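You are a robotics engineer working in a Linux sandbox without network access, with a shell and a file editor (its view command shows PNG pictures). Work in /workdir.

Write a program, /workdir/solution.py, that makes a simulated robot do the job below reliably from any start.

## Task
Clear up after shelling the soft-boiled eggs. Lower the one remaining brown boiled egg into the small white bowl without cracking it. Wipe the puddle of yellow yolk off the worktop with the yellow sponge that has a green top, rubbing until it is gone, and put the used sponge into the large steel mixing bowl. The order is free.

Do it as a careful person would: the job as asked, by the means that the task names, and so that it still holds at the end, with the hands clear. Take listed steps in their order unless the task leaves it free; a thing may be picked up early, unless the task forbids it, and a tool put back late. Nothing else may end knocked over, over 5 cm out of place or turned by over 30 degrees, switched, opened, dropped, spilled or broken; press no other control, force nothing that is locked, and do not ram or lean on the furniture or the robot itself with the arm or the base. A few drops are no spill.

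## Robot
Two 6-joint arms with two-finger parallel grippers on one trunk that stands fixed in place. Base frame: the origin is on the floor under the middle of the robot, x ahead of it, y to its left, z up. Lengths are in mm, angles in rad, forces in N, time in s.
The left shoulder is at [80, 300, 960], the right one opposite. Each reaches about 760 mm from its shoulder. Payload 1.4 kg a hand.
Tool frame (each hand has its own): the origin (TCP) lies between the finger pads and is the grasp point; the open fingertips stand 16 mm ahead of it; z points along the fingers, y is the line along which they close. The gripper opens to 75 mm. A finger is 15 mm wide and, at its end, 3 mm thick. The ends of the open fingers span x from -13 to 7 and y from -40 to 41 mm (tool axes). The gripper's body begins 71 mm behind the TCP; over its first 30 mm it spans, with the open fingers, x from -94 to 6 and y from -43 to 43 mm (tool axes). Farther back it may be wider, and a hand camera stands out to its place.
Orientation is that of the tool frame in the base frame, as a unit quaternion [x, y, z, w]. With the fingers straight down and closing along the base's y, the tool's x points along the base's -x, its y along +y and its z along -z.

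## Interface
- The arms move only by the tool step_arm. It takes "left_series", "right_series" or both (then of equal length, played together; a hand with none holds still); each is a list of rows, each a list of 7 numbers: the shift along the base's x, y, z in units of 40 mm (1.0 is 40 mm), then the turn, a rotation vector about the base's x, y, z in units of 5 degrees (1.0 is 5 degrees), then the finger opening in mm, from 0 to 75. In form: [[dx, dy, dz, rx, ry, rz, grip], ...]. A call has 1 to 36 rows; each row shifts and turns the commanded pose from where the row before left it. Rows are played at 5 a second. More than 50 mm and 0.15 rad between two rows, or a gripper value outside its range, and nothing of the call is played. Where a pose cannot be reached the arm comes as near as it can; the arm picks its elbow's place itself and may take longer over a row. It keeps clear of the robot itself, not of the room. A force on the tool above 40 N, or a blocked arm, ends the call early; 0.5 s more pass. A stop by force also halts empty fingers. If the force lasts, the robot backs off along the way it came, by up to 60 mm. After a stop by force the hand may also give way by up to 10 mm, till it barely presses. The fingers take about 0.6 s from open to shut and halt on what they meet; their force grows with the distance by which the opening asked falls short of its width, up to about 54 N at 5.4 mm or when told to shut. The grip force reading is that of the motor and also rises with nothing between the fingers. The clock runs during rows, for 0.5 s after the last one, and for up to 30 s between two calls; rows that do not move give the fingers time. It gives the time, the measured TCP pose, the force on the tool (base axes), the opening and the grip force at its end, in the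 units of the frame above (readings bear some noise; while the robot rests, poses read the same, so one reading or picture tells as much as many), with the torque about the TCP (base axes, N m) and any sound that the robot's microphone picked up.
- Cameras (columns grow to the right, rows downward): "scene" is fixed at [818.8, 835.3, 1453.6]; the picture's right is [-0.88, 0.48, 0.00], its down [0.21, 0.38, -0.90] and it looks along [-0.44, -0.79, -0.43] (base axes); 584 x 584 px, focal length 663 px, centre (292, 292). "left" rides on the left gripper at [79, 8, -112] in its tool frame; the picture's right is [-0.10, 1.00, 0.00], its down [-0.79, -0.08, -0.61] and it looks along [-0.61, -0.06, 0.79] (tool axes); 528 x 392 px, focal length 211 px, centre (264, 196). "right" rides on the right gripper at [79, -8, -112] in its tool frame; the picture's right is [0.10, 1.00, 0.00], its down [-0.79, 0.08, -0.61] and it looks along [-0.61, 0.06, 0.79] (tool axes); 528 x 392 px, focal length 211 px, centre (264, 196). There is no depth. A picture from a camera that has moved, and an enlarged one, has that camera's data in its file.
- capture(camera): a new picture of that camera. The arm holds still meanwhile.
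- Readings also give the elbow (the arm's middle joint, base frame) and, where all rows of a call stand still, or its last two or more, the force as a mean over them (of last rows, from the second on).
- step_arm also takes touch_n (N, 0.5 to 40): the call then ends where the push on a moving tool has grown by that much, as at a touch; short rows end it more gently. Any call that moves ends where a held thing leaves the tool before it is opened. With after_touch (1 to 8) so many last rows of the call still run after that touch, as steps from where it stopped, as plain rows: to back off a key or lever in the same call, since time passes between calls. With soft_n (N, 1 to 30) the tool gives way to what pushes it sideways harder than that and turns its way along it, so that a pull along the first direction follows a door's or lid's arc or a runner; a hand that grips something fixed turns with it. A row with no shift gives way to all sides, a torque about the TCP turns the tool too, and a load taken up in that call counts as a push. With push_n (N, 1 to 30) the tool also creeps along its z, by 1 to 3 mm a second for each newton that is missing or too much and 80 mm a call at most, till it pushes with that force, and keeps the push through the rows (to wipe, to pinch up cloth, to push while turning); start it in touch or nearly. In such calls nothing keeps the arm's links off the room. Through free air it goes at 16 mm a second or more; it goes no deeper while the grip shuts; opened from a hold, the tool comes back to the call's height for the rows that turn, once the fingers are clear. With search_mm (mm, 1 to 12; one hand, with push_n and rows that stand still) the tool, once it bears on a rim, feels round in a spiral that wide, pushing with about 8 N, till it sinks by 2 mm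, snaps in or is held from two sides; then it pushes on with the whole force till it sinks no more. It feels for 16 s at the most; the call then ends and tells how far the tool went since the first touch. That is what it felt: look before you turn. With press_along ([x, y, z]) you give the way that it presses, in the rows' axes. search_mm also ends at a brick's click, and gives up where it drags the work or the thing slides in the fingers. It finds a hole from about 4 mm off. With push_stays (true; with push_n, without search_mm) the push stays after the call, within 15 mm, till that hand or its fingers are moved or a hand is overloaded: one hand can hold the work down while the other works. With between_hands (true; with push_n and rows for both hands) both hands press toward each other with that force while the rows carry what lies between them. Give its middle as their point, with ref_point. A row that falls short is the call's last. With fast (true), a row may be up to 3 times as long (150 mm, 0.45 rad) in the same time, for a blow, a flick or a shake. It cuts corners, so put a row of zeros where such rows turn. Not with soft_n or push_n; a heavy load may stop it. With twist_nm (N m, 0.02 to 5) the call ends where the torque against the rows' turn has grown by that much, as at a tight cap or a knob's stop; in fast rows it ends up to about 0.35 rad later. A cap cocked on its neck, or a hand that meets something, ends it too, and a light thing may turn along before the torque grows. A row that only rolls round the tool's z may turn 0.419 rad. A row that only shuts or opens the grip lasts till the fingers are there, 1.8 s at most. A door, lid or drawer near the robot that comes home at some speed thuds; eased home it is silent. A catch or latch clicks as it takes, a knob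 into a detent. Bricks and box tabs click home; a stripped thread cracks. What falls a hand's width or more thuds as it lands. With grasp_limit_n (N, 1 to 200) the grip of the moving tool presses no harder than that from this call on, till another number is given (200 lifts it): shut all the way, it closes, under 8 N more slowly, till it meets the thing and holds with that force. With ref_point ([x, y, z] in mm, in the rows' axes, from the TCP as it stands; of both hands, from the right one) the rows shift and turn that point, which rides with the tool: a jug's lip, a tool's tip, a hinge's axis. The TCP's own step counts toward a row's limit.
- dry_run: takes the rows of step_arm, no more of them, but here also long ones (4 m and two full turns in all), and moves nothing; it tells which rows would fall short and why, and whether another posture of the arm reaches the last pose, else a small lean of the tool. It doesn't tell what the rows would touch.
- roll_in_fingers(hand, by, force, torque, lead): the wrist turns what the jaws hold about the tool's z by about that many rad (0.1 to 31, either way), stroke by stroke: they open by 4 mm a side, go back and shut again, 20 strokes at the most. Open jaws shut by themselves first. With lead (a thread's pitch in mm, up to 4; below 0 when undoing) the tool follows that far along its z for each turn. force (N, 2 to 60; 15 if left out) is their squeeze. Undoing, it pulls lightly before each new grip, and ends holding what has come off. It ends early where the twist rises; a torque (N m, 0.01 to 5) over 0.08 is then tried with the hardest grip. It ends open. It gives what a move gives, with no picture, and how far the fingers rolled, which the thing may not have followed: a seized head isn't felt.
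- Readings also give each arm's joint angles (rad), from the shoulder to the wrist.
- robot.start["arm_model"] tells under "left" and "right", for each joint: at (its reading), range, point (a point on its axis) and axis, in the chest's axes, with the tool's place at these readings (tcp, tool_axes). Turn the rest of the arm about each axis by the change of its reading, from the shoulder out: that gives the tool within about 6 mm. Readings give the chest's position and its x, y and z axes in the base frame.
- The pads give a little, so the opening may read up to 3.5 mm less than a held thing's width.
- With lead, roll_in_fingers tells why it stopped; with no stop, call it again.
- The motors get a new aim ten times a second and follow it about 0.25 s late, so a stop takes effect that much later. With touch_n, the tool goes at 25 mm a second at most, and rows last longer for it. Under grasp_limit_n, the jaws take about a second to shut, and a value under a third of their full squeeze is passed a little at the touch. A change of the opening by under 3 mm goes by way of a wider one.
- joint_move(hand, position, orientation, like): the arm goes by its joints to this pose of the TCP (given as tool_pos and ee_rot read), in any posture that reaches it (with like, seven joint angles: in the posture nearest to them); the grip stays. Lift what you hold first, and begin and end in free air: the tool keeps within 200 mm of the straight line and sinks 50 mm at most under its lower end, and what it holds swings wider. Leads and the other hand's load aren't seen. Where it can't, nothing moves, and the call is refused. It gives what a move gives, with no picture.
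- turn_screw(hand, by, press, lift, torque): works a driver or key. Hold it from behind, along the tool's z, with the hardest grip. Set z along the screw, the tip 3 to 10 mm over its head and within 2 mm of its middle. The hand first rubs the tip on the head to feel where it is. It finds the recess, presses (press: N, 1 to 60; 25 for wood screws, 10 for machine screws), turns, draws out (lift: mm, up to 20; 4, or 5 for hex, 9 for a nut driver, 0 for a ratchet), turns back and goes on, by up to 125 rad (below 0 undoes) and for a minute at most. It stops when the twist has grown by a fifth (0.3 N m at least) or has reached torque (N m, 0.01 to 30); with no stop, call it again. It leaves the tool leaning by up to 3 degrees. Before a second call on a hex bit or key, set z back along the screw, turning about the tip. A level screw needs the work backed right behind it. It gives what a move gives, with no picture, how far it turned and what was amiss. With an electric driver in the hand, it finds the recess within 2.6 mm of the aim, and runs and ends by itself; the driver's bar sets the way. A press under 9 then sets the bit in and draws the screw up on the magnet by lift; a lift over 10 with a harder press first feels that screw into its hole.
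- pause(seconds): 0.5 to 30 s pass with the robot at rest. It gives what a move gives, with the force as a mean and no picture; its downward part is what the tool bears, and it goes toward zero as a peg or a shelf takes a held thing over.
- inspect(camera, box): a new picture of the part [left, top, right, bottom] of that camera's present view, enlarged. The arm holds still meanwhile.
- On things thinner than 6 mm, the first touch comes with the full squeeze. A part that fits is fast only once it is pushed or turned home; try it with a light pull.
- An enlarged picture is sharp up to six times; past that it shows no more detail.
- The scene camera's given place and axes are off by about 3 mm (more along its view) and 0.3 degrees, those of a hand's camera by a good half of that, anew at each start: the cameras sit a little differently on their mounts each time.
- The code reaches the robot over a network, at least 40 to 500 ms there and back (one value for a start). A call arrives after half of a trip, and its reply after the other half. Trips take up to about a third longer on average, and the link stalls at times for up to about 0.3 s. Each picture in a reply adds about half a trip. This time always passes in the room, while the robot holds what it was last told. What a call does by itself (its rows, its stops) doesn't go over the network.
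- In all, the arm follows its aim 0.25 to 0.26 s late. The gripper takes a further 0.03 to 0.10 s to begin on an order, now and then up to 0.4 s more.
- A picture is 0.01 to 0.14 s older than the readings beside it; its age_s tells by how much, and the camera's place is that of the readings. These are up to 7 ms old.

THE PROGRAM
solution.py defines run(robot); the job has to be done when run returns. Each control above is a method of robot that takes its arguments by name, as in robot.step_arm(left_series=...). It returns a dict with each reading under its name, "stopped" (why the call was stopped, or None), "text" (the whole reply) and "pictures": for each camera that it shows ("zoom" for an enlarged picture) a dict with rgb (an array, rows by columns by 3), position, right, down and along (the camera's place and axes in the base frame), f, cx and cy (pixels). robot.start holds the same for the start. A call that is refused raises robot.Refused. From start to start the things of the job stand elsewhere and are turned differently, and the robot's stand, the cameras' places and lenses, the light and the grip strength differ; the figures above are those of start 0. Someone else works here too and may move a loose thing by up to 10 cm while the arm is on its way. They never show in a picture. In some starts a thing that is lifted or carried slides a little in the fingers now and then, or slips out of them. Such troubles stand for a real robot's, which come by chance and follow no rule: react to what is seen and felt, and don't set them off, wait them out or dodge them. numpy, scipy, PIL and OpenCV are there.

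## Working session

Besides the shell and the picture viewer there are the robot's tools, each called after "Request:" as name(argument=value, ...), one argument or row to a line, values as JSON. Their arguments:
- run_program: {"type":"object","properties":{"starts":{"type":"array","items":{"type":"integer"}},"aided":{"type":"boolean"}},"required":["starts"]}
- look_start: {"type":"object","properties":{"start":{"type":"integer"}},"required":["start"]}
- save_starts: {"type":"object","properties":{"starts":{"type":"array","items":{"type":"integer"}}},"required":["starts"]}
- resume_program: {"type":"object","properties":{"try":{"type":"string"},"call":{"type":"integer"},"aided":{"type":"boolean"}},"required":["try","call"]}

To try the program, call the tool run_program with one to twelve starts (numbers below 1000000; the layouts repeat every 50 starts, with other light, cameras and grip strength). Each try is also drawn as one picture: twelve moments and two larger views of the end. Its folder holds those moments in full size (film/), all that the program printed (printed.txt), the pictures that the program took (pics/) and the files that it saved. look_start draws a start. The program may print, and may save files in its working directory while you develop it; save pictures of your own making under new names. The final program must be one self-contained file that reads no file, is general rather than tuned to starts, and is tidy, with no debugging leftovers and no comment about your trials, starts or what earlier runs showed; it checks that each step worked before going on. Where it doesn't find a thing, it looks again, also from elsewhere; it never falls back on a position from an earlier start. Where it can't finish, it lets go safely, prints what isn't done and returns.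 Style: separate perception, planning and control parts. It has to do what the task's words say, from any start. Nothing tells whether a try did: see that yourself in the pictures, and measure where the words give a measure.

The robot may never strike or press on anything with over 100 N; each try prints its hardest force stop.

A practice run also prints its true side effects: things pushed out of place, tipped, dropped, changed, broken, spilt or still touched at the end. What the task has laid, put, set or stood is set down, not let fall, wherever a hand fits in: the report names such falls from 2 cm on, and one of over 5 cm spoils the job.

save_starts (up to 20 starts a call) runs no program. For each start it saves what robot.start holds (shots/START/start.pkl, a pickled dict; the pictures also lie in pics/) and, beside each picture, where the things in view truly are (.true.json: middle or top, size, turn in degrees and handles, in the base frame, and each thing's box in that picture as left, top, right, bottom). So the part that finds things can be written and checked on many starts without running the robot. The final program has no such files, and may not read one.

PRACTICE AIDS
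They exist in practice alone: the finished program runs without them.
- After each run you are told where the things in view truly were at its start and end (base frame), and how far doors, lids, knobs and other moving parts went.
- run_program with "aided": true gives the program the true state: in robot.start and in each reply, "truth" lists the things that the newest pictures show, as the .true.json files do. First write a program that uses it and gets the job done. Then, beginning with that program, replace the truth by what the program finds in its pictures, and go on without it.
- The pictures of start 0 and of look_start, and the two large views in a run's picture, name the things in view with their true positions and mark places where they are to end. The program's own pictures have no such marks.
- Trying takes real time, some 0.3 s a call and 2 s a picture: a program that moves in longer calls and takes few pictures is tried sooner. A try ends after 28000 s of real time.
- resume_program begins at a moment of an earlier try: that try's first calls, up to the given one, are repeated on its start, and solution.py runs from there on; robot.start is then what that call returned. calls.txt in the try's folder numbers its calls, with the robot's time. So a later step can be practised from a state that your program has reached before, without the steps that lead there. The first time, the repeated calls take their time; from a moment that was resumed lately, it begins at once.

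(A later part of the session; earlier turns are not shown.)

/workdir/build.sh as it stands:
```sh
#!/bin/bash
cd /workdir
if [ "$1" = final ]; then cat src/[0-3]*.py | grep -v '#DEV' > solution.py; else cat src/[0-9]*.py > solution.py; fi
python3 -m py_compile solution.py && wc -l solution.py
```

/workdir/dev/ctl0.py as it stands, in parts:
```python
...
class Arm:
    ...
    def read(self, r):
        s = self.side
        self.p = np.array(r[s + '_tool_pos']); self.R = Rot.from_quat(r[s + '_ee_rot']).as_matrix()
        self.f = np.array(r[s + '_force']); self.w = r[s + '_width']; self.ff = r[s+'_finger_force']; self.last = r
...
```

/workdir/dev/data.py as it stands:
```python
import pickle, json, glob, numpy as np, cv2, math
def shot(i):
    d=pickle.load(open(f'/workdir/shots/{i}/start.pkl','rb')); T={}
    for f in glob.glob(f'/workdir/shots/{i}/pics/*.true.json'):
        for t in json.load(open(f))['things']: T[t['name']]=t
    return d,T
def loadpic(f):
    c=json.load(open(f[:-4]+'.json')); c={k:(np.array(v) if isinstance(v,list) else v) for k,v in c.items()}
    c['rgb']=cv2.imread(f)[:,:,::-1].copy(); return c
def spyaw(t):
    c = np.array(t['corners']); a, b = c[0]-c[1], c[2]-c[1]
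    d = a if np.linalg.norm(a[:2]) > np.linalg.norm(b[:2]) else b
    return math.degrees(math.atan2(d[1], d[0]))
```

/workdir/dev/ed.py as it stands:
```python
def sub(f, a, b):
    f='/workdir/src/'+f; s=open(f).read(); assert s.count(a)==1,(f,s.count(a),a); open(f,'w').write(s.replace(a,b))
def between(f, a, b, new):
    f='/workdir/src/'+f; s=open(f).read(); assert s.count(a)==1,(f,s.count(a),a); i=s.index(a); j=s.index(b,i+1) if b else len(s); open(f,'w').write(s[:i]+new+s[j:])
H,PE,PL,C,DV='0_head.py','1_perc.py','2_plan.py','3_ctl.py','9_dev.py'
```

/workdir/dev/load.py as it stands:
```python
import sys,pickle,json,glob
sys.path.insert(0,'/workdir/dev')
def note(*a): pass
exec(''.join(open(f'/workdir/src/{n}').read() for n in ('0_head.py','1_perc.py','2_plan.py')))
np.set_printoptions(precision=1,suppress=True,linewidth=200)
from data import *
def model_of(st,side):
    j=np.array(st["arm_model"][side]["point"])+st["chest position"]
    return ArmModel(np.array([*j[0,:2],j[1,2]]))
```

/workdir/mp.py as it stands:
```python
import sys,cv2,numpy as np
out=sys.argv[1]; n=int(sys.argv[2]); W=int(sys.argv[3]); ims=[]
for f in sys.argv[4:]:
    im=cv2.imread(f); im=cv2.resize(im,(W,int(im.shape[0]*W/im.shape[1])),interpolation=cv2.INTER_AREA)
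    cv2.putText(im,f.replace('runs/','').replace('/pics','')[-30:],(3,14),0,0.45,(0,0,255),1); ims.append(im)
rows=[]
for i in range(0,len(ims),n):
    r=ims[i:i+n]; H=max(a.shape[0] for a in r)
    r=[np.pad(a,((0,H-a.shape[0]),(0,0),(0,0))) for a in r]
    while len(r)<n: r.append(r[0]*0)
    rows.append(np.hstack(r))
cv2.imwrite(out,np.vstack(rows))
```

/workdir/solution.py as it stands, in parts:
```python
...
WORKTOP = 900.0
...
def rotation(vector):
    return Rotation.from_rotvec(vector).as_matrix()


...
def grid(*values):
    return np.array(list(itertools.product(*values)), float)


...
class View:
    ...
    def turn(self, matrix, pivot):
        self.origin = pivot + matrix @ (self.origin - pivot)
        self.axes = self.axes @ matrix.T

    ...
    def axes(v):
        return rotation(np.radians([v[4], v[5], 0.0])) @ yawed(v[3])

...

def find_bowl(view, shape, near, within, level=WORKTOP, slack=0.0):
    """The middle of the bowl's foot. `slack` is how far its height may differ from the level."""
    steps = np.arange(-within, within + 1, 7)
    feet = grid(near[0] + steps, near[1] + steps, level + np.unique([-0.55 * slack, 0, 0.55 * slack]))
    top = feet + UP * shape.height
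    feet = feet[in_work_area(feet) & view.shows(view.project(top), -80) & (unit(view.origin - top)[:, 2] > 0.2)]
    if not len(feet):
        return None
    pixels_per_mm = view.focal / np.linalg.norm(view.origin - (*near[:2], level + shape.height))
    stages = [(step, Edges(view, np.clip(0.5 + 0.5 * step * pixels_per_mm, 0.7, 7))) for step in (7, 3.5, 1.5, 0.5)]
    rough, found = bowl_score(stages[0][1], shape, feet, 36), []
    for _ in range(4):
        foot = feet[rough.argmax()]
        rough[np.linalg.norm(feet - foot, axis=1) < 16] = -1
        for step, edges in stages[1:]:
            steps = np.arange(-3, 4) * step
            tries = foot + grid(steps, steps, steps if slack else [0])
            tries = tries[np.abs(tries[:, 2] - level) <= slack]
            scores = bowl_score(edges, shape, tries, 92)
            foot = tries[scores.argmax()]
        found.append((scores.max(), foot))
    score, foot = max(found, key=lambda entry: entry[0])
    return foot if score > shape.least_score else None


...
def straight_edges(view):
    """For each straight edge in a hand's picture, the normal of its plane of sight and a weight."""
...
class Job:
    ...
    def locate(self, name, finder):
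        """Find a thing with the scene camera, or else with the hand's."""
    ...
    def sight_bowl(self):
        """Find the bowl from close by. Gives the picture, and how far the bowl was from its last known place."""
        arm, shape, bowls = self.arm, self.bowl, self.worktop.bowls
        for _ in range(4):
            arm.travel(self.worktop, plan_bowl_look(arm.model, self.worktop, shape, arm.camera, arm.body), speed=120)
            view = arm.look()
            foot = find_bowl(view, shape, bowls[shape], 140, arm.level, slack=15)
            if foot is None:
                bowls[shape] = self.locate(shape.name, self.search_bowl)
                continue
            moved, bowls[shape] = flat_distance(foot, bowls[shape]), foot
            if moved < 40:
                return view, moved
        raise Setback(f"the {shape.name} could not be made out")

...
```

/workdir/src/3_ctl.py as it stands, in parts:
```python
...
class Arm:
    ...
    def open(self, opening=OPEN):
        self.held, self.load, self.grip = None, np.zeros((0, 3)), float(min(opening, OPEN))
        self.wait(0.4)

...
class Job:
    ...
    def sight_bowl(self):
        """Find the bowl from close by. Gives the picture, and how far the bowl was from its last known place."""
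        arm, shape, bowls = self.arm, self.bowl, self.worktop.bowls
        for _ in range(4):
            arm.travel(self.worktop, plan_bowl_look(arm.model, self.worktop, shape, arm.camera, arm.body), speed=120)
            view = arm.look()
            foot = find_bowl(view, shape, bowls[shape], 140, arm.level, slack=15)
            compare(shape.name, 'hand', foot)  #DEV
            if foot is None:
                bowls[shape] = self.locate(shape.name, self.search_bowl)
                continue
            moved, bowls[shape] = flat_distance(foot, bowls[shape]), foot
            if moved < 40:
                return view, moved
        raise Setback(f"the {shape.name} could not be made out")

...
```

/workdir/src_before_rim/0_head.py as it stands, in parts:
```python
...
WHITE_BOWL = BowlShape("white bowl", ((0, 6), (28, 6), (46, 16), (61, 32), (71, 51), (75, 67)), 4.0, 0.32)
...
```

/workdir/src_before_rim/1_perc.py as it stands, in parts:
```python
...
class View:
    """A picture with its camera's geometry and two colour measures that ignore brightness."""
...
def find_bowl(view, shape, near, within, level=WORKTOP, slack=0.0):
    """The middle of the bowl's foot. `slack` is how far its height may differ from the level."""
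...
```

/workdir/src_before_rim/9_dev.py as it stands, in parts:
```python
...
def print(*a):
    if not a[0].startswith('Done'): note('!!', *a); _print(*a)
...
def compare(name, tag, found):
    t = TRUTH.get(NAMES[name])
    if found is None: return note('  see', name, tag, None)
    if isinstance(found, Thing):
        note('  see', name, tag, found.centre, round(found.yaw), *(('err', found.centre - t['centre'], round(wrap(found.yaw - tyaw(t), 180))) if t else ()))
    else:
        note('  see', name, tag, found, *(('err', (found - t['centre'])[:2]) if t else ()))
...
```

```bash
cd /workdir; python3 mp.py m.png 4 380 $(for d in runs/042_*; do ls $d/pics/*zoom.png | tail -1; done); ls runs/042_start567/pics | grep png | tr '\n' ' '
```

```text
000_left.png 000_right.png 000_scene.png 007_scene.png 010_scene.png 011_left.png 013_left.png 016_left.png 018_left.png 023_left.png 027_left.png 029_left.png 041_left.png 042_scene.png 044_left.png 045_scene.png 046_left.png 047_scene.png 048_left.png 049_scene.png 055_left.png 056_scene.png 057_left.png 058_scene.png 059_left.png 060_scene.png 061_left.png 064_scene.png 065_scene.png 068_right.png 072_left.png 077_right.png 079_scene.png 080_right.png 082_right.png 084_right.png 096_left.png 097_zoom.png 128_left.png 129_zoom.png 133_right.png 135_right.png 147_right.png 
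```

View /workdir/m.png

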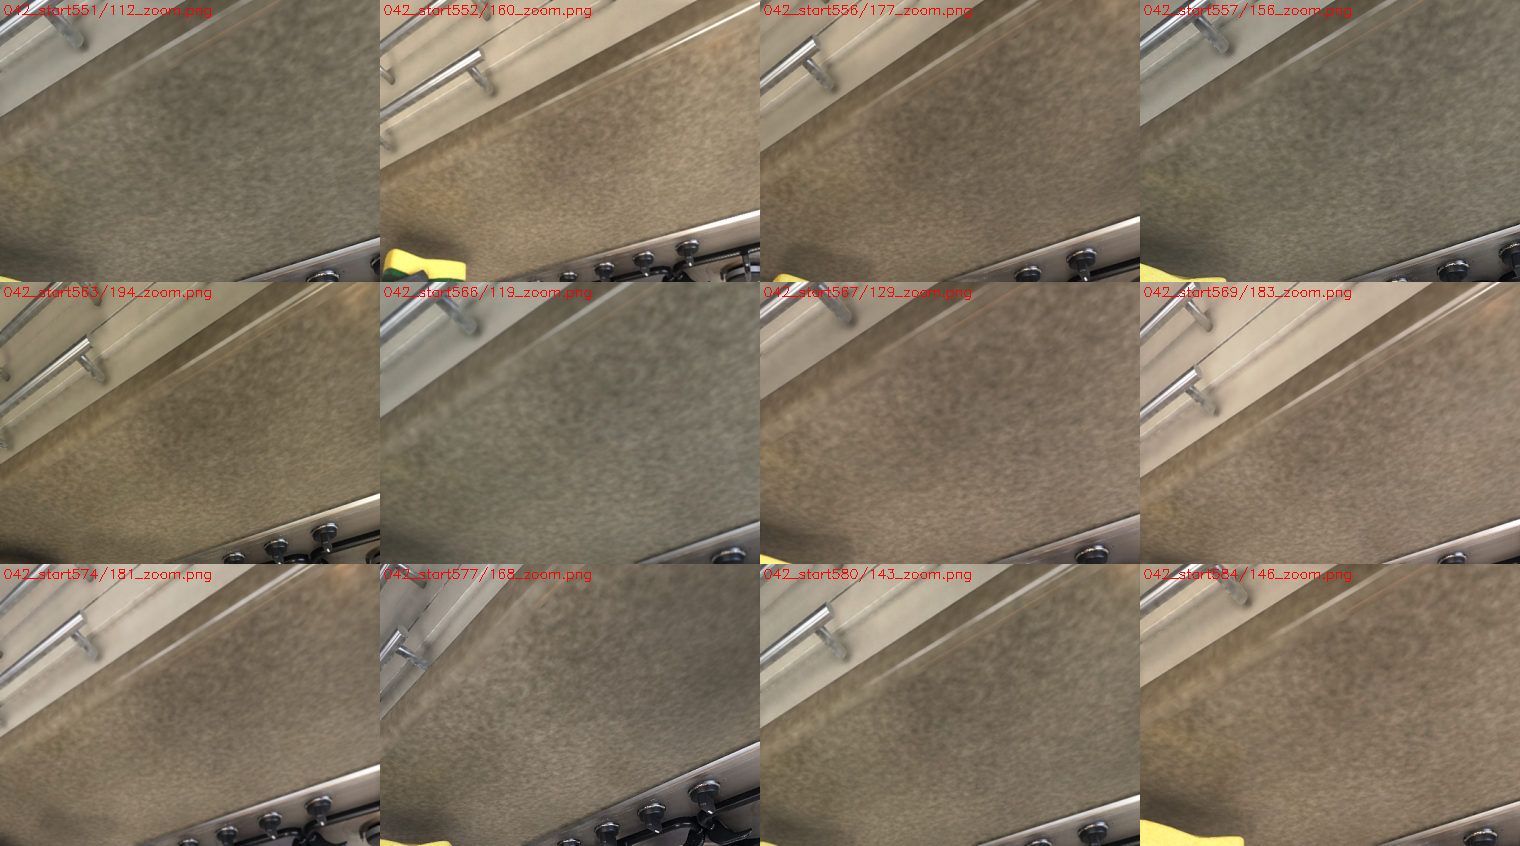

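```bash
cd /workdir; d=runs/042_start567/pics; python3 mp.py m.png 4 380 $d/027_left.png $d/041_left.png $d/048_left.png $d/061_left.png; cat > /tmp/t.py <<'E'
exec(open('dev/load.py').read())
from PIL import Image
def note(*a): print(*a,end=' ')
for n in ('027','029','041','048','061'):
    p=f'runs/042_start567/pics/{n}_left'
    j=json.load(open(p+'.json')); j['rgb']=np.array(Image.open(p+'.png').convert('RGB'))
    v=View(j); print(n,v.origin,find_bowl(v,WHITE_BOWL,np.array([596,424,900.]),100,900,slack=30))
E
python3 /tmp/t.py; grep -h -B1 'see white bowl hand' runs/03[4-9]*/log.txt runs/04*/log.txt | grep '^white' | sort | awk '{print $2"/"$3}' | head -24 | tr '\n' ' '; echo;  grep -h -B1 'see white bowl hand' runs/03[4-9]*/log.txt runs/04*/log.txt | grep '^white' | awk '{print $3}' | sort | tail -5 | tr '\n' ' '
```

```text
white bowl 0.30115028960360923 0.1803757813018523 027 [ 432.9  395.8 1081.4] None
white bowl 0.23824235065546695 0.17385287322210413 029 [ 449.4  399.  1071.8] None
white bowl 0.23136224993948284 0.16967857143324874 041 [ 451.   399.7 1062.4] None
white bowl 0.24850806417604948 0.175761880681514 048 [ 450.9  400.3 1065.7] None
white bowl 0.2733784731958906 0.1718952945143921 061 [ 451.   399.9 1065.4] None
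bowl/0.25 bowl/0.36 bowl/0.36 bowl/0.37 bowl/0.38 bowl/0.38 bowl/0.39 bowl/0.39 bowl/0.39 bowl/0.39 bowl/0.39 bowl/0.39 bowl/0.39 bowl/0.40 bowl/0.40 bowl/0.40 bowl/0.40 bowl/0.41 bowl/0.41 bowl/0.41 bowl/0.41 bowl/0.41 bowl/0.42 bowl/0.42 
0.57 0.57 0.57 0.58 0.58 
```

View /workdir/m.png

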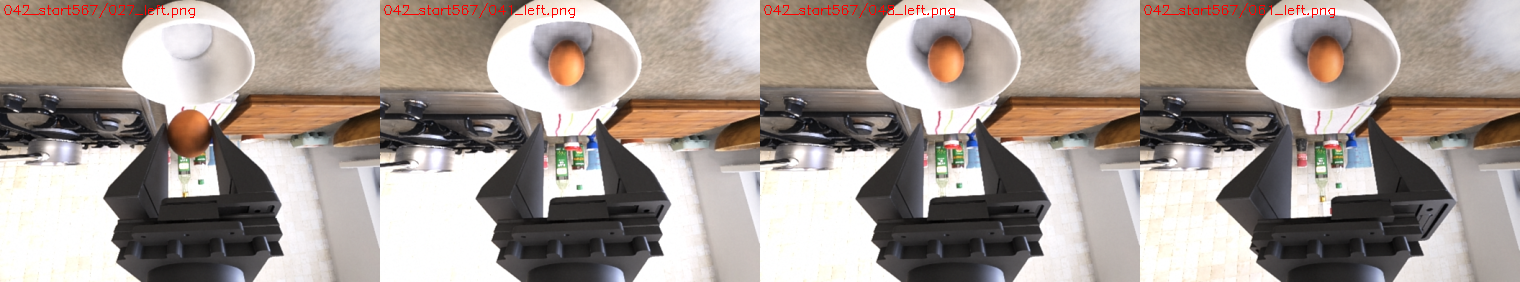

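```bash
cd /workdir; for b in white steel; do grep -h -B1 "see $b bowl hand" runs/03[4-9]*/log.txt runs/04*/log.txt | grep "^$b" | python3 -c "
import sys,numpy as np
a=np.array([[float(x) for x in l.split()[2:4]] for l in sys.stdin]); print(len(a),'true',np.percentile(a[:,0],[0,1,2,5,10,50]).round(2),'rival',np.percentile(a[:,1],[50,75,90,95,99,100]).round(2))"; done;  grep -h "bowl hand None\|bowl over None" runs/03[4-9]*/log.txt runs/04*/log.txt | sort | uniq -c
```

```text
149 true [0.25 0.36 0.37 0.39 0.4  0.47] rival [0.17 0.2  0.21 0.22 0.25 0.29]
90 true [0.25 0.3  0.31 0.32 0.35 0.43] rival [0.   0.   0.05 0.2  0.23 0.25]
      1   see white bowl hand None
      1   see white bowl over None
```

```bash
cd /workdir; cp solution.py final_v2.py; cat > /tmp/e.py <<'E'
exec(open('dev/ed.py').read())
sub(PE,'def find_bowl(view, shape, near, within, level=WORKTOP, slack=0.0):','def find_bowl(view, shape, near, within, level=WORKTOP, slack=0.0, strictness=1.0):')
sub(PE,'return foot if score > shape.least_score else None','return foot if score > strictness * shape.least_score else None')
sub(C,'''        arm, shape, bowls = self.arm, self.bowl, self.worktop.bowls
        for _ in range(4):
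''','''        arm, shape, bowls, confirmed = self.arm, self.bowl, self.worktop.bowls, False
        for _ in range(4):
''')
sub(C,'''            compare(shape.name, 'hand', foot)  #DEV
            if foot is None:
                bowls[shape] = self.locate(shape.name, self.search_bowl)
''','''            if foot is None and confirmed:  # glare may wash out the rim of a bowl that another picture has shown
                foot = find_bowl(view, shape, bowls[shape], 14, arm.level, slack=15, strictness=0.7)
            compare(shape.name, 'hand', foot)  #DEV
            if foot is None:
                bowls[shape], confirmed = self.locate(shape.name, self.search_bowl), True
''')
E
python3 /tmp/e.py; ./build.sh final; python3 dev/lint.py;  cat > /tmp/t.py <<'E'
exec(open('dev/load.py').read())
from PIL import Image
def note(*a): print(*np.round(a[1:],2),end=' ')
np.set_printoptions(precision=2)
for n in ('027','029','041','044','046','048','061'):
    p=f'runs/042_start567/pics/{n}_left'
    j=json.load(open(p+'.json')); j['rgb']=np.array(Image.open(p+'.png').convert('RGB'))
    v=View(j); nn,w=straight_edges(v)
    turns=np.radians(grid(*[np.arange(-8,8.1,0.7)]*3)); votes=np.exp(-(np.abs(rotation(turns)@nn.T).min(axis=1)/0.018)**2)@w
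    v.turn(rotation(turns[votes.argmax()]),v.origin+137*v.axes[2])
    print(n,find_bowl(v,WHITE_BOWL,np.array([596,424,900.]),14,900,slack=15,strictness=0.7))
E
python3 /tmp/t.py
```

```text
1781 solution.py
unused ['run', '_']
undefined set()
[]
0.33 0.0 027 [595.5 418.  897.5]
0.31 0.0 029 [596.   419.   899.75]
0.27 0.0 041 [596.  417.5 896.5]
0.28 0.0 044 [594.5 419.  897. ]
0.29 0.0 046 [594.5 419.5 897.5]
0.28 0.0 048 [599.  415.5 895.5]
0.29 0.0 061 [599.   415.   894.25]
```

Request:
run_program(
  starts=[600,603,604,605,608,609,610,611,612,614,615,618],
)

```text
start 600: the program ran to its end; ended at 222 s after 102 calls; force stops 0; side effects: none; picture: runs/043_start600/film.png
truly, at the start (base frame, mm): boiled egg middle [460.0, 237.0, 920.0], turned -70.0 degrees; cereal bowl middle [526.0, 393.0, 934.0], turned -59.0 degrees; sponge middle [472.0, -70.0, 916.0]; steel mixing bowl middle [452.0, -288.0, 950.0], turned 115.0 degrees; back left burner knob middle [669.0, 197.0, 916.0], turned to 0.0 degrees (shut 0.0, open 150.0); front left burner knob middle [669.0, 131.0, 916.0], turned to 0.0 degrees (shut 0.0, open 150.0); middle burner knob middle [669.0, 65.0, 916.0], turned to 0.0 degrees (shut 0.0, open 150.0)
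truly, at the end (base frame, mm): boiled egg middle [534.0, 397.0, 928.0], turned 2.0 degrees; cereal bowl middle [526.0, 393.0, 934.0], turned -59.0 degrees; sponge middle [449.0, -291.0, 924.0]; steel mixing bowl middle [452.0, -288.0, 950.0], turned 115.0 degrees; back left burner knob middle [669.0, 197.0, 916.0], turned to 0.0 degrees (shut 0.0, open 150.0)
truly, parts that move: back left burner knob turns from 0 (shut) to 150 (open) degrees: 0 at the start, 0 to 0 on the way, 0 at the end; front left burner knob turns from 0 (shut) to 150 (open) degrees: 0 at the start, 0 to 0 on the way, 0 at the end; middle burner knob turns from 0 (shut) to 150 (open) degrees: 0 at the start, 0 to 0 on the way, 0 at the end; front right burner knob turns from 0 (shut) to 150 (open) degrees: 0 at the start, 0 to 0 on the way, 0 at the end; back right burner knob turns from 0 (shut) to 150 (open) degrees: 0 at the start, 0 to 0 on the way, 0 at the end; top wide unit pan drawer slides from 0 (shut) to 660 (open) mm: 0 at the start, 0 to 0 on the way, 0 at the end
Done: lowering the egg whole into the white bowl
Done: wiping up the yolk
Done: putting the sponge into the steel bowl

start 603: the program ran to its end; ended at 236 s after 99 calls; force stops 0; side effects: none; picture: runs/043_start603/film.png
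truly, at the start (base frame, mm): boiled egg middle [460.0, 137.0, 920.0], turned -70.0 degrees; cereal bowl middle [497.0, 347.0, 934.0], turned 81.0 degrees; sponge middle [414.0, -122.0, 916.0]; steel mixing bowl middle [520.0, -311.0, 950.0], turned 7.0 degrees; back right burner knob middle [669.0, -167.0, 916.0], turned to 0.0 degrees (shut 0.0, open 150.0); front right burner knob middle [669.0, -101.0, 916.0], turned to 0.0 degrees (shut 0.0, open 150.0); back left burner knob middle [669.0, 97.0, 916.0], turned to 0.0 degrees (shut 0.0, open 150.0); top narrow unit drawer middle [690.0, 425.0, 778.0], slid to 0.0 (shut 0.0, open 660.0); top wide unit pan drawer middle [686.0, -135.0, 775.0], slid to 0.0 (shut 0.0, open 660.0)
truly, at the end (base frame, mm): boiled egg middle [514.0, 356.0, 929.0], turned 3.0 degrees; cereal bowl middle [497.0, 347.0, 934.0], turned 81.0 degrees; sponge middle [518.0, -313.0, 924.0]; steel mixing bowl middle [520.0, -311.0, 950.0], turned 7.0 degrees
truly, parts that move: back right burner knob turns from 0 (shut) to 150 (open) degrees: 0 at the start, 0 to 0 on the way, 0 at the end; front right burner knob turns from 0 (shut) to 150 (open) degrees: 0 at the start, 0 to 0 on the way, 0 at the end; back left burner knob turns from 0 (shut) to 150 (open) degrees: 0 at the start, 0 to 0 on the way, 0 at the end; top narrow unit drawer slides from 0 (shut) to 660 (open) mm: 0 at the start, 0 to 0 on the way, 0 at the end; top wide unit pan drawer slides from 0 (shut) to 660 (open) mm: 0 at the start, 0 to 0 on the way, 0 at the end; front left burner knob turns from 0 (shut) to 150 (open) degrees: 0 at the start, 0 to 0 on the way, 0 at the end; middle burner knob turns from 0 (shut) to 150 (open) degrees: 0 at the start,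 0 to 0 on the way, 0 at the end; second narrow unit drawer slides from 0 (shut) to 660 (open) mm: 0 at the start, 0 to 0 on the way, 0 at the end
Done: lowering the egg whole into the white bowl
Done: wiping up the yolk
Done: putting the sponge into the steel bowl

start 604: the program ran to its end; ended at 210 s after 97 calls; force stops 0; side effects: none; picture: runs/043_start604/film.png
truly, at the start (base frame, mm): boiled egg middle [460.0, 187.0, 920.0], turned -70.0 degrees; cereal bowl middle [495.0, 392.0, 934.0], turned -72.0 degrees; sponge middle [543.0, -72.0, 916.0]; steel mixing bowl middle [482.0, -379.0, 950.0], turned 68.0 degrees; back right burner knob middle [669.0, -117.0, 916.0], turned to 0.0 degrees (shut 0.0, open 150.0); back left burner knob middle [669.0, 147.0, 916.0], turned to 0.0 degrees (shut 0.0, open 150.0); front right burner knob middle [669.0, -51.0, 916.0], turned to 0.0 degrees (shut 0.0, open 150.0); front left burner knob middle [669.0, 81.0, 916.0], turned to 0.0 degrees (shut 0.0, open 150.0); top wide unit pan drawer middle [686.0, -85.0, 775.0], slid to 0.0 (shut 0.0, open 660.0); top narrow unit drawer middle [690.0, 475.0, 778.0], slid to 0.0 (shut 0.0, open 660.0)
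truly, at the end (base frame, mm): boiled egg middle [506.0, 397.0, 928.0], turned 3.0 degrees; cereal bowl middle [495.0, 392.0, 934.0], turned -73.0 degrees; sponge middle [478.0, -379.0, 924.0]; steel mixing bowl middle [482.0, -379.0, 950.0], turned 68.0 degrees
truly, parts that move: back right burner knob turns from 0 (shut) to 150 (open) degrees: 0 at the start, 0 to 0 on the way, 0 at the end; back left burner knob turns from 0 (shut) to 150 (open) degrees: 0 at the start, 0 to 0 on the way, 0 at the end; front right burner knob turns from 0 (shut) to 150 (open) degrees: 0 at the start, 0 to 0 on the way, 0 at the end; front left burner knob turns from 0 (shut) to 150 (open) degrees: 0 at the start, 0 to 0 on the way, 0 at the end; top wide unit pan drawer slides from 0 (shut) to 660 (open) mm: 0 at the start, 0 to 0 on the way, 0 at the end; top narrow unit drawer slides from 0 (shut) to 660 (open) mm: 0 at the start, 0 to 0 on the way, 0 at the end; middle burner knob turns from 0 (shut) to 150 (open) degrees: 0 at the start, 0 to 0 on the way, 0 at the end; second narrow unit drawer slides from 0 (shut) to 660 (open) mm: 0 at the start, 0 to 0 on the way, 0 at the end
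Done: lowering the egg whole into the white bowl
Done: wiping up the yolk
Done: putting the sponge into the steel bowl

start 605: the program ran to its end; ended at 365 s after 141 calls; force stops 0; side effects: none; picture: runs/043_start605/film.png
truly, at the start (base frame, mm): boiled egg middle [510.0, 137.0, 920.0], turned -70.0 degrees; cereal bowl middle [553.0, 389.0, 934.0], turned 128.0 degrees; sponge middle [611.0, -117.0, 916.0]; steel mixing bowl middle [545.0, -343.0, 950.0], turned -170.0 degrees; back right burner knob middle [719.0, -167.0, 916.0], turned to 0.0 degrees (shut 0.0, open 150.0)
truly, at the end (base frame, mm): boiled egg middle [562.0, 393.0, 928.0], turned 1.0 degrees; cereal bowl middle [553.0, 389.0, 934.0], turned 128.0 degrees; sponge middle [540.0, -343.0, 925.0]; steel mixing bowl middle [545.0, -343.0, 950.0], turned -171.0 degrees
truly, parts that move: back right burner knob turns from 0 (shut) to 150 (open) degrees: 0 at the start, 0 to 0 on the way, 0 at the end; back left burner knob turns from 0 (shut) to 150 (open) degrees: 0 at the start, 0 to 0 on the way, 0 at the end; front left burner knob turns from 0 (shut) to 150 (open) degrees: 0 at the start, 0 to 0 on the way, 0 at the end; middle burner knob turns from 0 (shut) to 150 (open) degrees: 0 at the start, 0 to 0 on the way, 0 at the end; front right burner knob turns from 0 (shut) to 150 (open) degrees: 0 at the start, 0 to 0 on the way, 0 at the end; top narrow unit drawer slides from 0 (shut) to 660 (open) mm: 0 at the start, 0 to 0 on the way, 0 at the end; top wide unit pan drawer slides from 0 (shut) to 660 (open) mm: 0 at the start, 0 to 0 on the way, 0 at the end; second narrow unit drawer slides from 0 (shut) to 660 (open) mm: 0 at the start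, 0 to 0 on the way, 0 at the end
Done: lowering the egg whole into the white bowl
Done: wiping up the yolk
Done: putting the sponge into the steel bowl

start 608: the program ran to its end; ended at 303 s after 130 calls; force stops 0; side effects: none; picture: runs/043_start608/film.png
truly, at the start (base frame, mm): boiled egg middle [610.0, 137.0, 920.0], turned -70.0 degrees; cereal bowl middle [588.0, 308.0, 934.0], turned 103.0 degrees; sponge middle [639.0, -127.0, 916.0]; steel mixing bowl middle [640.0, -361.0, 950.0], turned -133.0 degrees; back right burner knob middle [819.0, -167.0, 916.0], turned to 0.0 degrees (shut 0.0, open 150.0)
truly, at the end (base frame, mm): boiled egg middle [584.0, 304.0, 928.0], turned 11.0 degrees; cereal bowl middle [588.0, 308.0, 934.0], turned 103.0 degrees; sponge middle [637.0, -360.0, 925.0]; steel mixing bowl middle [640.0, -361.0, 950.0], turned -133.0 degrees
truly, parts that move: back right burner knob turns from 0 (shut) to 150 (open) degrees: 0 at the start, 0 to 0 on the way, 0 at the end; back left burner knob turns from 0 (shut) to 150 (open) degrees: 0 at the start, 0 to 0 on the way, 0 at the end; front left burner knob turns from 0 (shut) to 150 (open) degrees: 0 at the start, 0 to 0 on the way, 0 at the end; middle burner knob turns from 0 (shut) to 150 (open) degrees: 0 at the start, 0 to 0 on the way, 0 at the end; front right burner knob turns from 0 (shut) to 150 (open) degrees: 0 at the start, 0 to 0 on the way, 0 at the end; top wide unit pan drawer slides from 0 (shut) to 660 (open) mm: 0 at the start, 0 to 0 on the way, 0 at the end; second narrow unit drawer slides from 0 (shut) to 660 (open) mm: 0 at the start, 0 to 0 on the way, 0 at the end
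Done: lowering the egg whole into the white bowl
Done: wiping up the yolk
Done: putting the sponge into the steel bowl

start 609: the program ran to its end; ended at 278 s after 112 calls; force stops 0; side effects: none; picture: runs/043_start609/film.png
truly, at the start (base frame, mm): boiled egg middle [560.0, 87.0, 920.0], turned -70.0 degrees; cereal bowl middle [533.0, 336.0, 934.0], turned 155.0 degrees; sponge middle [659.0, -180.0, 916.0]; steel mixing bowl middle [575.0, -443.0, 950.0], turned -126.0 degrees; back right burner knob middle [769.0, -217.0, 916.0], turned to 0.0 degrees (shut 0.0, open 150.0); front right burner knob middle [769.0, -151.0, 916.0], turned to 0.0 degrees (shut 0.0, open 150.0); top wide unit pan drawer middle [786.0, -185.0, 775.0], slid to 0.0 (shut 0.0, open 660.0); middle burner knob middle [769.0, -85.0, 916.0], turned to 0.0 degrees (shut 0.0, open 150.0)
truly, at the end (base frame, mm): boiled egg middle [538.0, 337.0, 928.0], turned -1.0 degrees; cereal bowl middle [533.0, 336.0, 934.0], turned 155.0 degrees; sponge middle [565.0, -441.0, 927.0]; steel mixing bowl middle [575.0, -443.0, 950.0], turned -126.0 degrees
truly, parts that move: back right burner knob turns from 0 (shut) to 150 (open) degrees: 0 at the start, 0 to 0 on the way, 0 at the end; front right burner knob turns from 0 (shut) to 150 (open) degrees: 0 at the start, 0 to 0 on the way, 0 at the end; top wide unit pan drawer slides from 0 (shut) to 660 (open) mm: 0 at the start, 0 to 0 on the way, 0 at the end; middle burner knob turns from 0 (shut) to 150 (open) degrees: 0 at the start, 0 to 0 on the way, 0 at the end; back left burner knob turns from 0 (shut) to 150 (open) degrees: 0 at the start, 0 to 0 on the way, 0 at the end; front left burner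 knob turns from 0 (shut) to 150 (open) degrees: 0 at the start, 0 to 0 on the way, 0 at the end; top narrow unit drawer slides from 0 (shut) to 660 (open) mm: 0 at the start, 0 to 0 on the way, 0 at the end; second narrow unit drawer slides from 0 (shut) to 660 (open) mm: 0 at the start, 0 to 0 on the way, 0 at the end
Done: lowering the egg whole into the white bowl
Done: wiping up the yolk
Done: putting the sponge into the steel bowl

start 610: the program ran to its end; ended at 599 s after 259 calls; force stops 7, the hardest at 40 N; side effects: none; picture: runs/043_start610/film.png
truly, at the start (base frame, mm): boiled egg middle [560.0, 187.0, 920.0], turned -70.0 degrees; cereal bowl middle [530.0, 389.0, 934.0], turned 84.0 degrees; sponge middle [635.0, -62.0, 916.0]; steel mixing bowl middle [602.0, -369.0, 950.0], turned -85.0 degrees; back right burner knob middle [769.0, -117.0, 916.0], turned to 0.0 degrees (shut 0.0, open 150.0); front right burner knob middle [769.0, -51.0, 916.0], turned to 0.0 degrees (shut 0.0, open 150.0)
truly, at the end (base frame, mm): boiled egg middle [541.0, 395.0, 928.0], turned -15.0 degrees; cereal bowl middle [530.0, 389.0, 934.0], turned 84.0 degrees; sponge middle [597.0, -373.0, 925.0]; steel mixing bowl middle [601.0, -370.0, 950.0], turned -85.0 degrees
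truly, parts that move: back right burner knob turns from 0 (shut) to 150 (open) degrees: 0 at the start, 0 to 0 on the way, 0 at the end; front right burner knob turns from 0 (shut) to 150 (open) degrees: 0 at the start, 0 to 0 on the way, 0 at the end; back left burner knob turns from 0 (shut) to 150 (open) degrees: 0 at the start, 0 to 0 on the way, 0 at the end; front left burner knob turns from 0 (shut) to 150 (open) degrees: 0 at the start, 0 to 0 on the way, 0 at the end; middle burner knob turns from 0 (shut) to 150 (open) degrees: 0 at the start, 0 to 0 on the way, 0 at the end; top wide unit pan drawer slides from 0 (shut) to 660 (open) mm: 0 at the start, 0 to 0 on the way, 0 at the end; second narrow unit drawer slides from 0 (shut) to 660 (open) mm: 0 at the start, 0 to 0 on the way, 0 at the end; middle wide unit pan drawer slides from 0 (shut) to 660 (open) mm: 0 at the start, 0 to 0 on the way, 0 at the end
Setback: stopped in row 3 (right hand): the force on the tool passed its limit at 40 N (the readings are from after the stop); the commanded pose is now the measured one
Setback: stopped in row 23 (right hand): the force on the tool passed its limit at 40 N (the readings are from after the stop); the commanded pose is now the measured one
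Setback: stopped in row 3 (right hand): the force on the tool passed its limit at 40 N (the readings are from after the stop); the commanded pose is now the measured one
Setback: stopped in row 3 (right hand): the force on the tool passed its limit at 40 N (the readings are from after the stop); the commanded pose is now the measured one
Setback: stopped in row 3 (right hand): the force on the tool passed its limit at 40 N (the readings are from after the stop); the commanded pose is now the measured one
Setback: stopped in row 3 (right hand): the force on the tool passed its limit at 40 N (the readings are from after the stop); the commanded pose is now the measured one
Setback: stopped in row 3 (right hand): the force on the tool passed its limit at 40 N (the readings are from after the stop); the commanded pose is now the measured one
Done: lowering the egg whole into the white bowl
Done: wiping up the yolk
Done: putting the sponge into the steel bowl

start 611: the program ran to its end; ended at 415 s after 149 calls; force stops 0; side effects: none; picture: runs/043_start611/film.png
truly, at the start (base frame, mm): boiled egg middle [560.0, 87.0, 920.0], turned -70.0 degrees; cereal bowl middle [540.0, 269.0, 934.0], turned -101.0 degrees; sponge middle [659.0, -182.0, 916.0]; steel mixing bowl middle [598.0, -468.0, 950.0], turned -18.0 degrees; back right burner knob middle [769.0, -217.0, 916.0], turned to 0.0 degrees (shut 0.0, open 150.0); front right burner knob middle [769.0, -151.0, 916.0], turned to 0.0 degrees (shut 0.0, open 150.0); top wide unit pan drawer middle [786.0, -185.0, 775.0], slid to 0.0 (shut 0.0, open 660.0); middle burner knob middle [769.0, -85.0, 916.0], turned to 0.0 degrees (shut 0.0, open 150.0)
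truly, at the end (base frame, mm): boiled egg middle [543.0, 269.0, 928.0], turned -33.0 degrees; cereal bowl middle [540.0, 269.0, 934.0], turned -101.0 degrees; sponge middle [601.0, -469.0, 924.0]; steel mixing bowl middle [598.0, -468.0, 950.0], turned -18.0 degrees
truly, parts that move: back right burner knob turns from 0 (shut) to 150 (open) degrees: 0 at the start, 0 to 0 on the way, 0 at the end; front right burner knob turns from 0 (shut) to 150 (open) degrees: 0 at the start, 0 to 0 on the way, 0 at the end; top wide unit pan drawer slides from 0 (shut) to 660 (open) mm: 0 at the start, 0 to 0 on the way, 0 at the end; middle burner knob turns from 0 (shut) to 150 (open) degrees: 0 at the start, 0 to 0 on the way, 0 at the end; back left burner knob turns from 0 (shut) to 150 (open) degrees: 0 at the start, 0 to 0 on the way, 0 at the end; front left burner knob turns from 0 (shut) to 150 (open) degrees: 0 at the start, 0 to 0 on the way, 0 at the end; second narrow unit drawer slides from 0 (shut) to 660 (open) mm: 0 at the start, 0 to 0 on the way, 0 at the end
Done: lowering the egg whole into the white bowl
Done: wiping up the yolk
Done: putting the sponge into the steel bowl

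start 612: the program ran to its end; ended at 756 s after 294 calls; force stops 0; side effects: none; picture: runs/043_start612/film.png
truly, at the start (base frame, mm): boiled egg middle [560.0, 87.0, 920.0], turned -70.0 degrees; cereal bowl middle [527.0, 278.0, 934.0], turned -41.0 degrees; sponge middle [545.0, -203.0, 916.0]; steel mixing bowl middle [562.0, -421.0, 950.0], turned 107.0 degrees; back right burner knob middle [769.0, -217.0, 916.0], turned to 0.0 degrees (shut 0.0, open 150.0); front right burner knob middle [769.0, -151.0, 916.0], turned to 0.0 degrees (shut 0.0, open 150.0); top wide unit pan drawer middle [786.0, -185.0, 775.0], slid to 0.0 (shut 0.0, open 660.0); middle burner knob middle [769.0, -85.0, 916.0], turned to 0.0 degrees (shut 0.0, open 150.0)
truly, at the end (base frame, mm): boiled egg middle [526.0, 278.0, 928.0], turned -29.0 degrees; cereal bowl middle [527.0, 278.0, 934.0], turned -41.0 degrees; sponge middle [552.0, -420.0, 927.0]; steel mixing bowl middle [562.0, -421.0, 950.0], turned 107.0 degrees
truly, parts that move: back right burner knob turns from 0 (shut) to 150 (open) degrees: 0 at the start, 0 to 0 on the way, 0 at the end; front right burner knob turns from 0 (shut) to 150 (open) degrees: 0 at the start, 0 to 0 on the way, 0 at the end; top wide unit pan drawer slides from 0 (shut) to 660 (open) mm: 0 at the start, 0 to 0 on the way, 0 at the end; middle burner knob turns from 0 (shut) to 150 (open) degrees: 0 at the start, 0 to 0 on the way, 0 at the end; back left burner knob turns from 0 (shut) to 150 (open) degrees: 0 at the start, 0 to 0 on the way, 0 at the end; front left burner knob turns from 0 (shut) to 150 (open) degrees: 0 at the start, 0 to 0 on the way, 0 at the end; top narrow unit drawer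 slides from 0 (shut) to 660 (open) mm: 0 at the start, 0 to 0 on the way, 0 at the end; second narrow unit drawer slides from 0 (shut) to 660 (open) mm: 0 at the start, 0 to 0 on the way, 0 at the end
Setback: the sponge now lies awkwardly
Setback: the sponge now lies awkwardly
Setback: the sponge now lies awkwardly
Done: lowering the egg whole into the white bowl
Done: wiping up the yolk
Done: putting the sponge into the steel bowl

start 614: the program ran to its end; ended at 386 s after 138 calls; force stops 0; side effects: none; picture: runs/043_start614/film.png
truly, at the start (base frame, mm): boiled egg middle [560.0, 287.0, 920.0], turned -70.0 degrees; cereal bowl middle [519.0, 472.0, 934.0], turned -85.0 degrees; sponge middle [611.0, -38.0, 916.0]; steel mixing bowl middle [555.0, -267.0, 950.0], turned 100.0 degrees; back left burner knob middle [769.0, 247.0, 916.0], turned to 0.0 degrees (shut 0.0, open 150.0); front left burner knob middle [769.0, 181.0, 916.0], turned to 0.0 degrees (shut 0.0, open 150.0); middle burner knob middle [769.0, 115.0, 916.0], turned to 0.0 degrees (shut 0.0, open 150.0); front right burner knob middle [769.0, 49.0, 916.0], turned to 0.0 degrees (shut 0.0, open 150.0)
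truly, at the end (base frame, mm): boiled egg middle [523.0, 477.0, 928.0], turned 0.0 degrees; cereal bowl middle [519.0, 472.0, 934.0], turned -85.0 degrees; sponge middle [558.0, -271.0, 924.0]; steel mixing bowl middle [559.0, -267.0, 950.0], turned 100.0 degrees
truly, parts that move: back left burner knob turns from 0 (shut) to 150 (open) degrees: 0 at the start, 0 to 0 on the way, 0 at the end; front left burner knob turns from 0 (shut) to 150 (open) degrees: 0 at the start, 0 to 0 on the way, 0 at the end; middle burner knob turns from 0 (shut) to 150 (open) degrees: 0 at the start, 0 to 0 on the way, 0 at the end; front right burner knob turns from 0 (shut) to 150 (open) degrees: 0 at the start, 0 to 0 on the way, 0 at the end; back right burner knob turns from 0 (shut) to 150 (open) degrees: 0 at the start, 0 to 0 on the way, 0 at the end; top narrow unit drawer slides from 0 (shut) to 660 (open) mm: 0 at the start, 0 to 0 on the way, 0 at the end; top wide unit pan drawer slides from 0 (shut) to 660 (open) mm: 0 at the start, 0 to 0 on the way, 0 at the end; second narrow unit drawer slides from 0 (shut) to 660 (open) mm: 0 at the start, 0 to 0 on the way, 0 at the end
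Done: lowering the egg whole into the white bowl
Done: wiping up the yolk
Done: putting the sponge into the steel bowl

start 615: the program ran to its end; ended at 349 s after 143 calls; force stops 0; side effects: none; picture: runs/043_start615/film.png
truly, at the start (base frame, mm): boiled egg middle [460.0, 137.0, 920.0], turned -70.0 degrees; cereal bowl middle [477.0, 296.0, 934.0], turned -65.0 degrees; sponge middle [389.0, -155.0, 916.0]; steel mixing bowl middle [518.0, -365.0, 950.0], turned -95.0 degrees; back right burner knob middle [669.0, -167.0, 916.0], turned to 0.0 degrees (shut 0.0, open 150.0); back left burner knob middle [669.0, 97.0, 916.0], turned to 0.0 degrees (shut 0.0, open 150.0); front right burner knob middle [669.0, -101.0, 916.0], turned to 0.0 degrees (shut 0.0, open 150.0); top wide unit pan drawer middle [686.0, -135.0, 775.0], slid to 0.0 (shut 0.0, open 660.0); front left burner knob middle [669.0, 31.0, 916.0], turned to 0.0 degrees (shut 0.0, open 150.0); top narrow unit drawer middle [690.0, 425.0, 778.0], slid to 0.0 (shut 0.0, open 660.0); middle burner knob middle [669.0, -35.0, 916.0], turned to 0.0 degrees (shut 0.0, open 150.0)
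truly, at the end (base frame, mm): boiled egg middle [488.0, 301.0, 928.0], turned -1.0 degrees; cereal bowl middle [477.0, 296.0, 934.0], turned -66.0 degrees; sponge middle [520.0, -370.0, 925.0]; steel mixing bowl middle [518.0, -365.0, 950.0], turned -95.0 degrees
truly, parts that move: back right burner knob turns from 0 (shut) to 150 (open) degrees: 0 at the start, 0 to 0 on the way, 0 at the end; back left burner knob turns from 0 (shut) to 150 (open) degrees: 0 at the start, 0 to 0 on the way, 0 at the end; front right burner knob turns from 0 (shut) to 150 (open) degrees: 0 at the start, 0 to 0 on the way, 0 at the end; top wide unit pan drawer slides from 0 (shut) to 660 (open) mm: 0 at the start, 0 to 0 on the way, 0 at the end; front left burner knob turns from 0 (shut) to 150 (open) degrees: 0 at the start, 0 to 0 on the way, 0 at the end; top narrow unit drawer slides from 0 (shut) to 660 (open) mm: 0 at the start, 0 to 0 on the way, 0 at the end; middle burner knob turns from 0 (shut) to 150 (open) degrees: 0 at the start, 0 to 0 on the way, 0 at the end; second narrow unit drawer slides from 0 (shut) to 660 (open) mm: 0 at the start, 0 to 0 on the way, 0 at the end
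Done: lowering the egg whole into the white bowl
Done: wiping up the yolk
Done: putting the sponge into the steel bowl

start 618: the program ran to its end; ended at 343 s after 130 calls; force stops 0; side effects: none; picture: runs/043_start618/film.png
truly, at the start (base frame, mm): boiled egg middle [460.0, 237.0, 920.0], turned -70.0 degrees; cereal bowl middle [469.0, 478.0, 934.0], turned -87.0 degrees; sponge middle [397.0, -61.0, 916.0]; steel mixing bowl middle [448.0, -257.0, 950.0], turned -90.0 degrees; back left burner knob middle [669.0, 197.0, 916.0], turned to 0.0 degrees (shut 0.0, open 150.0); front left burner knob middle [669.0, 131.0, 916.0], turned to 0.0 degrees (shut 0.0, open 150.0); middle burner knob middle [669.0, 65.0, 916.0], turned to 0.0 degrees (shut 0.0, open 150.0)
truly, at the end (base frame, mm): boiled egg middle [478.0, 481.0, 928.0], turned 8.0 degrees; cereal bowl middle [469.0, 478.0, 934.0], turned -87.0 degrees; sponge middle [446.0, -260.0, 925.0]; steel mixing bowl middle [448.0, -257.0, 950.0], turned -90.0 degrees; back left burner knob middle [669.0, 197.0, 916.0], turned to 0.0 degrees (shut 0.0, open 150.0)
truly, parts that move: back left burner knob turns from 0 (shut) to 150 (open) degrees: 0 at the start, 0 to 0 on the way, 0 at the end; front left burner knob turns from 0 (shut) to 150 (open) degrees: 0 at the start, 0 to 0 on the way, 0 at the end; middle burner knob turns from 0 (shut) to 150 (open) degrees: 0 at the start, 0 to 0 on the way, 0 at the end; front right burner knob turns from 0 (shut) to 150 (open) degrees: 0 at the start, 0 to 0 on the way, 0 at the end; back right burner knob turns from 0 (shut) to 150 (open) degrees: 0 at the start, 0 to 0 on the way, 0 at the end; top narrow unit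 drawer slides from 0 (shut) to 660 (open) mm: 0 at the start, 0 to 0 on the way, 0 at the end; top wide unit pan drawer slides from 0 (shut) to 660 (open) mm: 0 at the start, 0 to 0 on the way, 0 at the end; second narrow unit drawer slides from 0 (shut) to 660 (open) mm: 0 at the start, 0 to 0 on the way, 0 at the end
Done: lowering the egg whole into the white bowl
Done: wiping up the yolk
Done: putting the sponge into the steel bowl
```

```bash
cd /workdir; d=runs/043_start610; head -3 $d/calls.txt | cut -c1-300; grep -n -i 'stop' $d/calls.txt | cut -c1-260 | head -8; ls $d/pics | grep png | tr '\n' ' '
```

```text
1 2.3 s step_arm
2 5.3 s step_arm
3 8.0 s step_arm
000_left.png 000_right.png 000_scene.png 007_scene.png 010_scene.png 011_left.png 013_left.png 016_left.png 018_left.png 023_left.png 027_left.png 029_left.png 041_left.png 043_scene.png 044_scene.png 047_right.png 051_left.png 056_right.png 069_right.png 071_scene.png 072_right.png 074_right.png 076_right.png 078_right.png 107_left.png 108_zoom.png 136_left.png 137_zoom.png 161_left.png 162_zoom.png 183_left.png 184_zoom.png 199_left.png 200_zoom.png 224_left.png 225_zoom.png 241_left.png 242_zoom.png 259_left.png 260_zoom.png 279_left.png 280_zoom.png 283_right.png 285_right.png 299_right.png 300_scene.png 302_right.png 
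```

View /workdir/runs/043_start610/film.png

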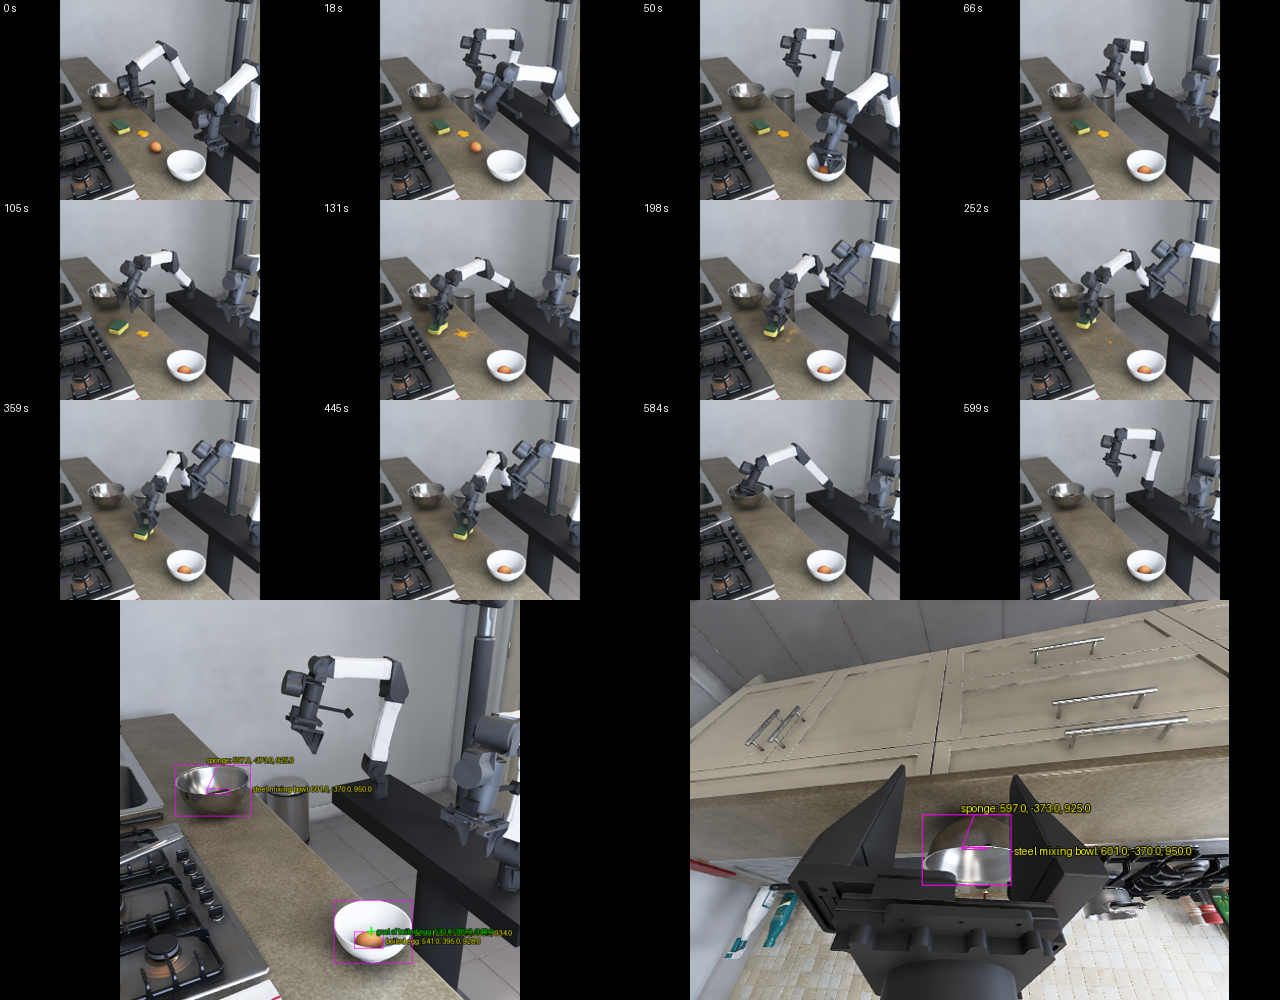

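```bash
cd /workdir; cp solution.py final_v2.py; d=runs/043_start610/pics; python3 mp.py m.png 4 380 $d/078_right.png $d/107_left.png $d/108_zoom.png $d/137_zoom.png $d/162_zoom.png $d/199_left.png $d/225_zoom.png $d/283_right.png; sed -n 62,125p runs/043_start610/calls.txt | awk '{printf "%s:%s:%s ",$1,$2,substr($4,1,4)}'; ./build.sh
```

```text
62:112.5:capt 63:114.8:step 64:115.6:step 65:116.8:step 66:120.8:step 67:121.8:step 68:123.2:step 69:124.2:step 70:125.0:step 71:125.8:step 72:127.0:step 73:131.2:step 74:132.2:step 75:133.2:step 76:134.4:step 77:135.4:step 78:136.2:step 79:137.4:step 80:139.8:step 81:140.8:step 82:143.0:step 83:145.3:step 84:146.1:join 85:149.6:step 86:149.7:capt 87:149.8:insp 88:152.8:step 89:155.2:step 90:156.9:step 91:164.7:step 92:165.7:step 93:168.1:step 94:175.9:step 95:177.1:step 96:179.8:step 97:187.6:step 98:190.4:step 99:198.3:step 100:199.5:step 101:201.9:step 102:209.7:step 103:210.9:step 104:213.5:step 105:221.3:step 106:222.2:step 107:225.0:step 108:225.8:join 109:225.9:capt 110:226.1:insp 111:229.3:step 112:231.5:step 113:232.8:step 114:233.5:step 115:240.5:step 116:244.1:step 117:251.6:step 118:255.6:step 119:263.4:step 120:266.2:step 121:269.8:step 122:270.8:step 123:274.4:step 124:275.4:step 125:277.6:step 1869 solution.py
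```

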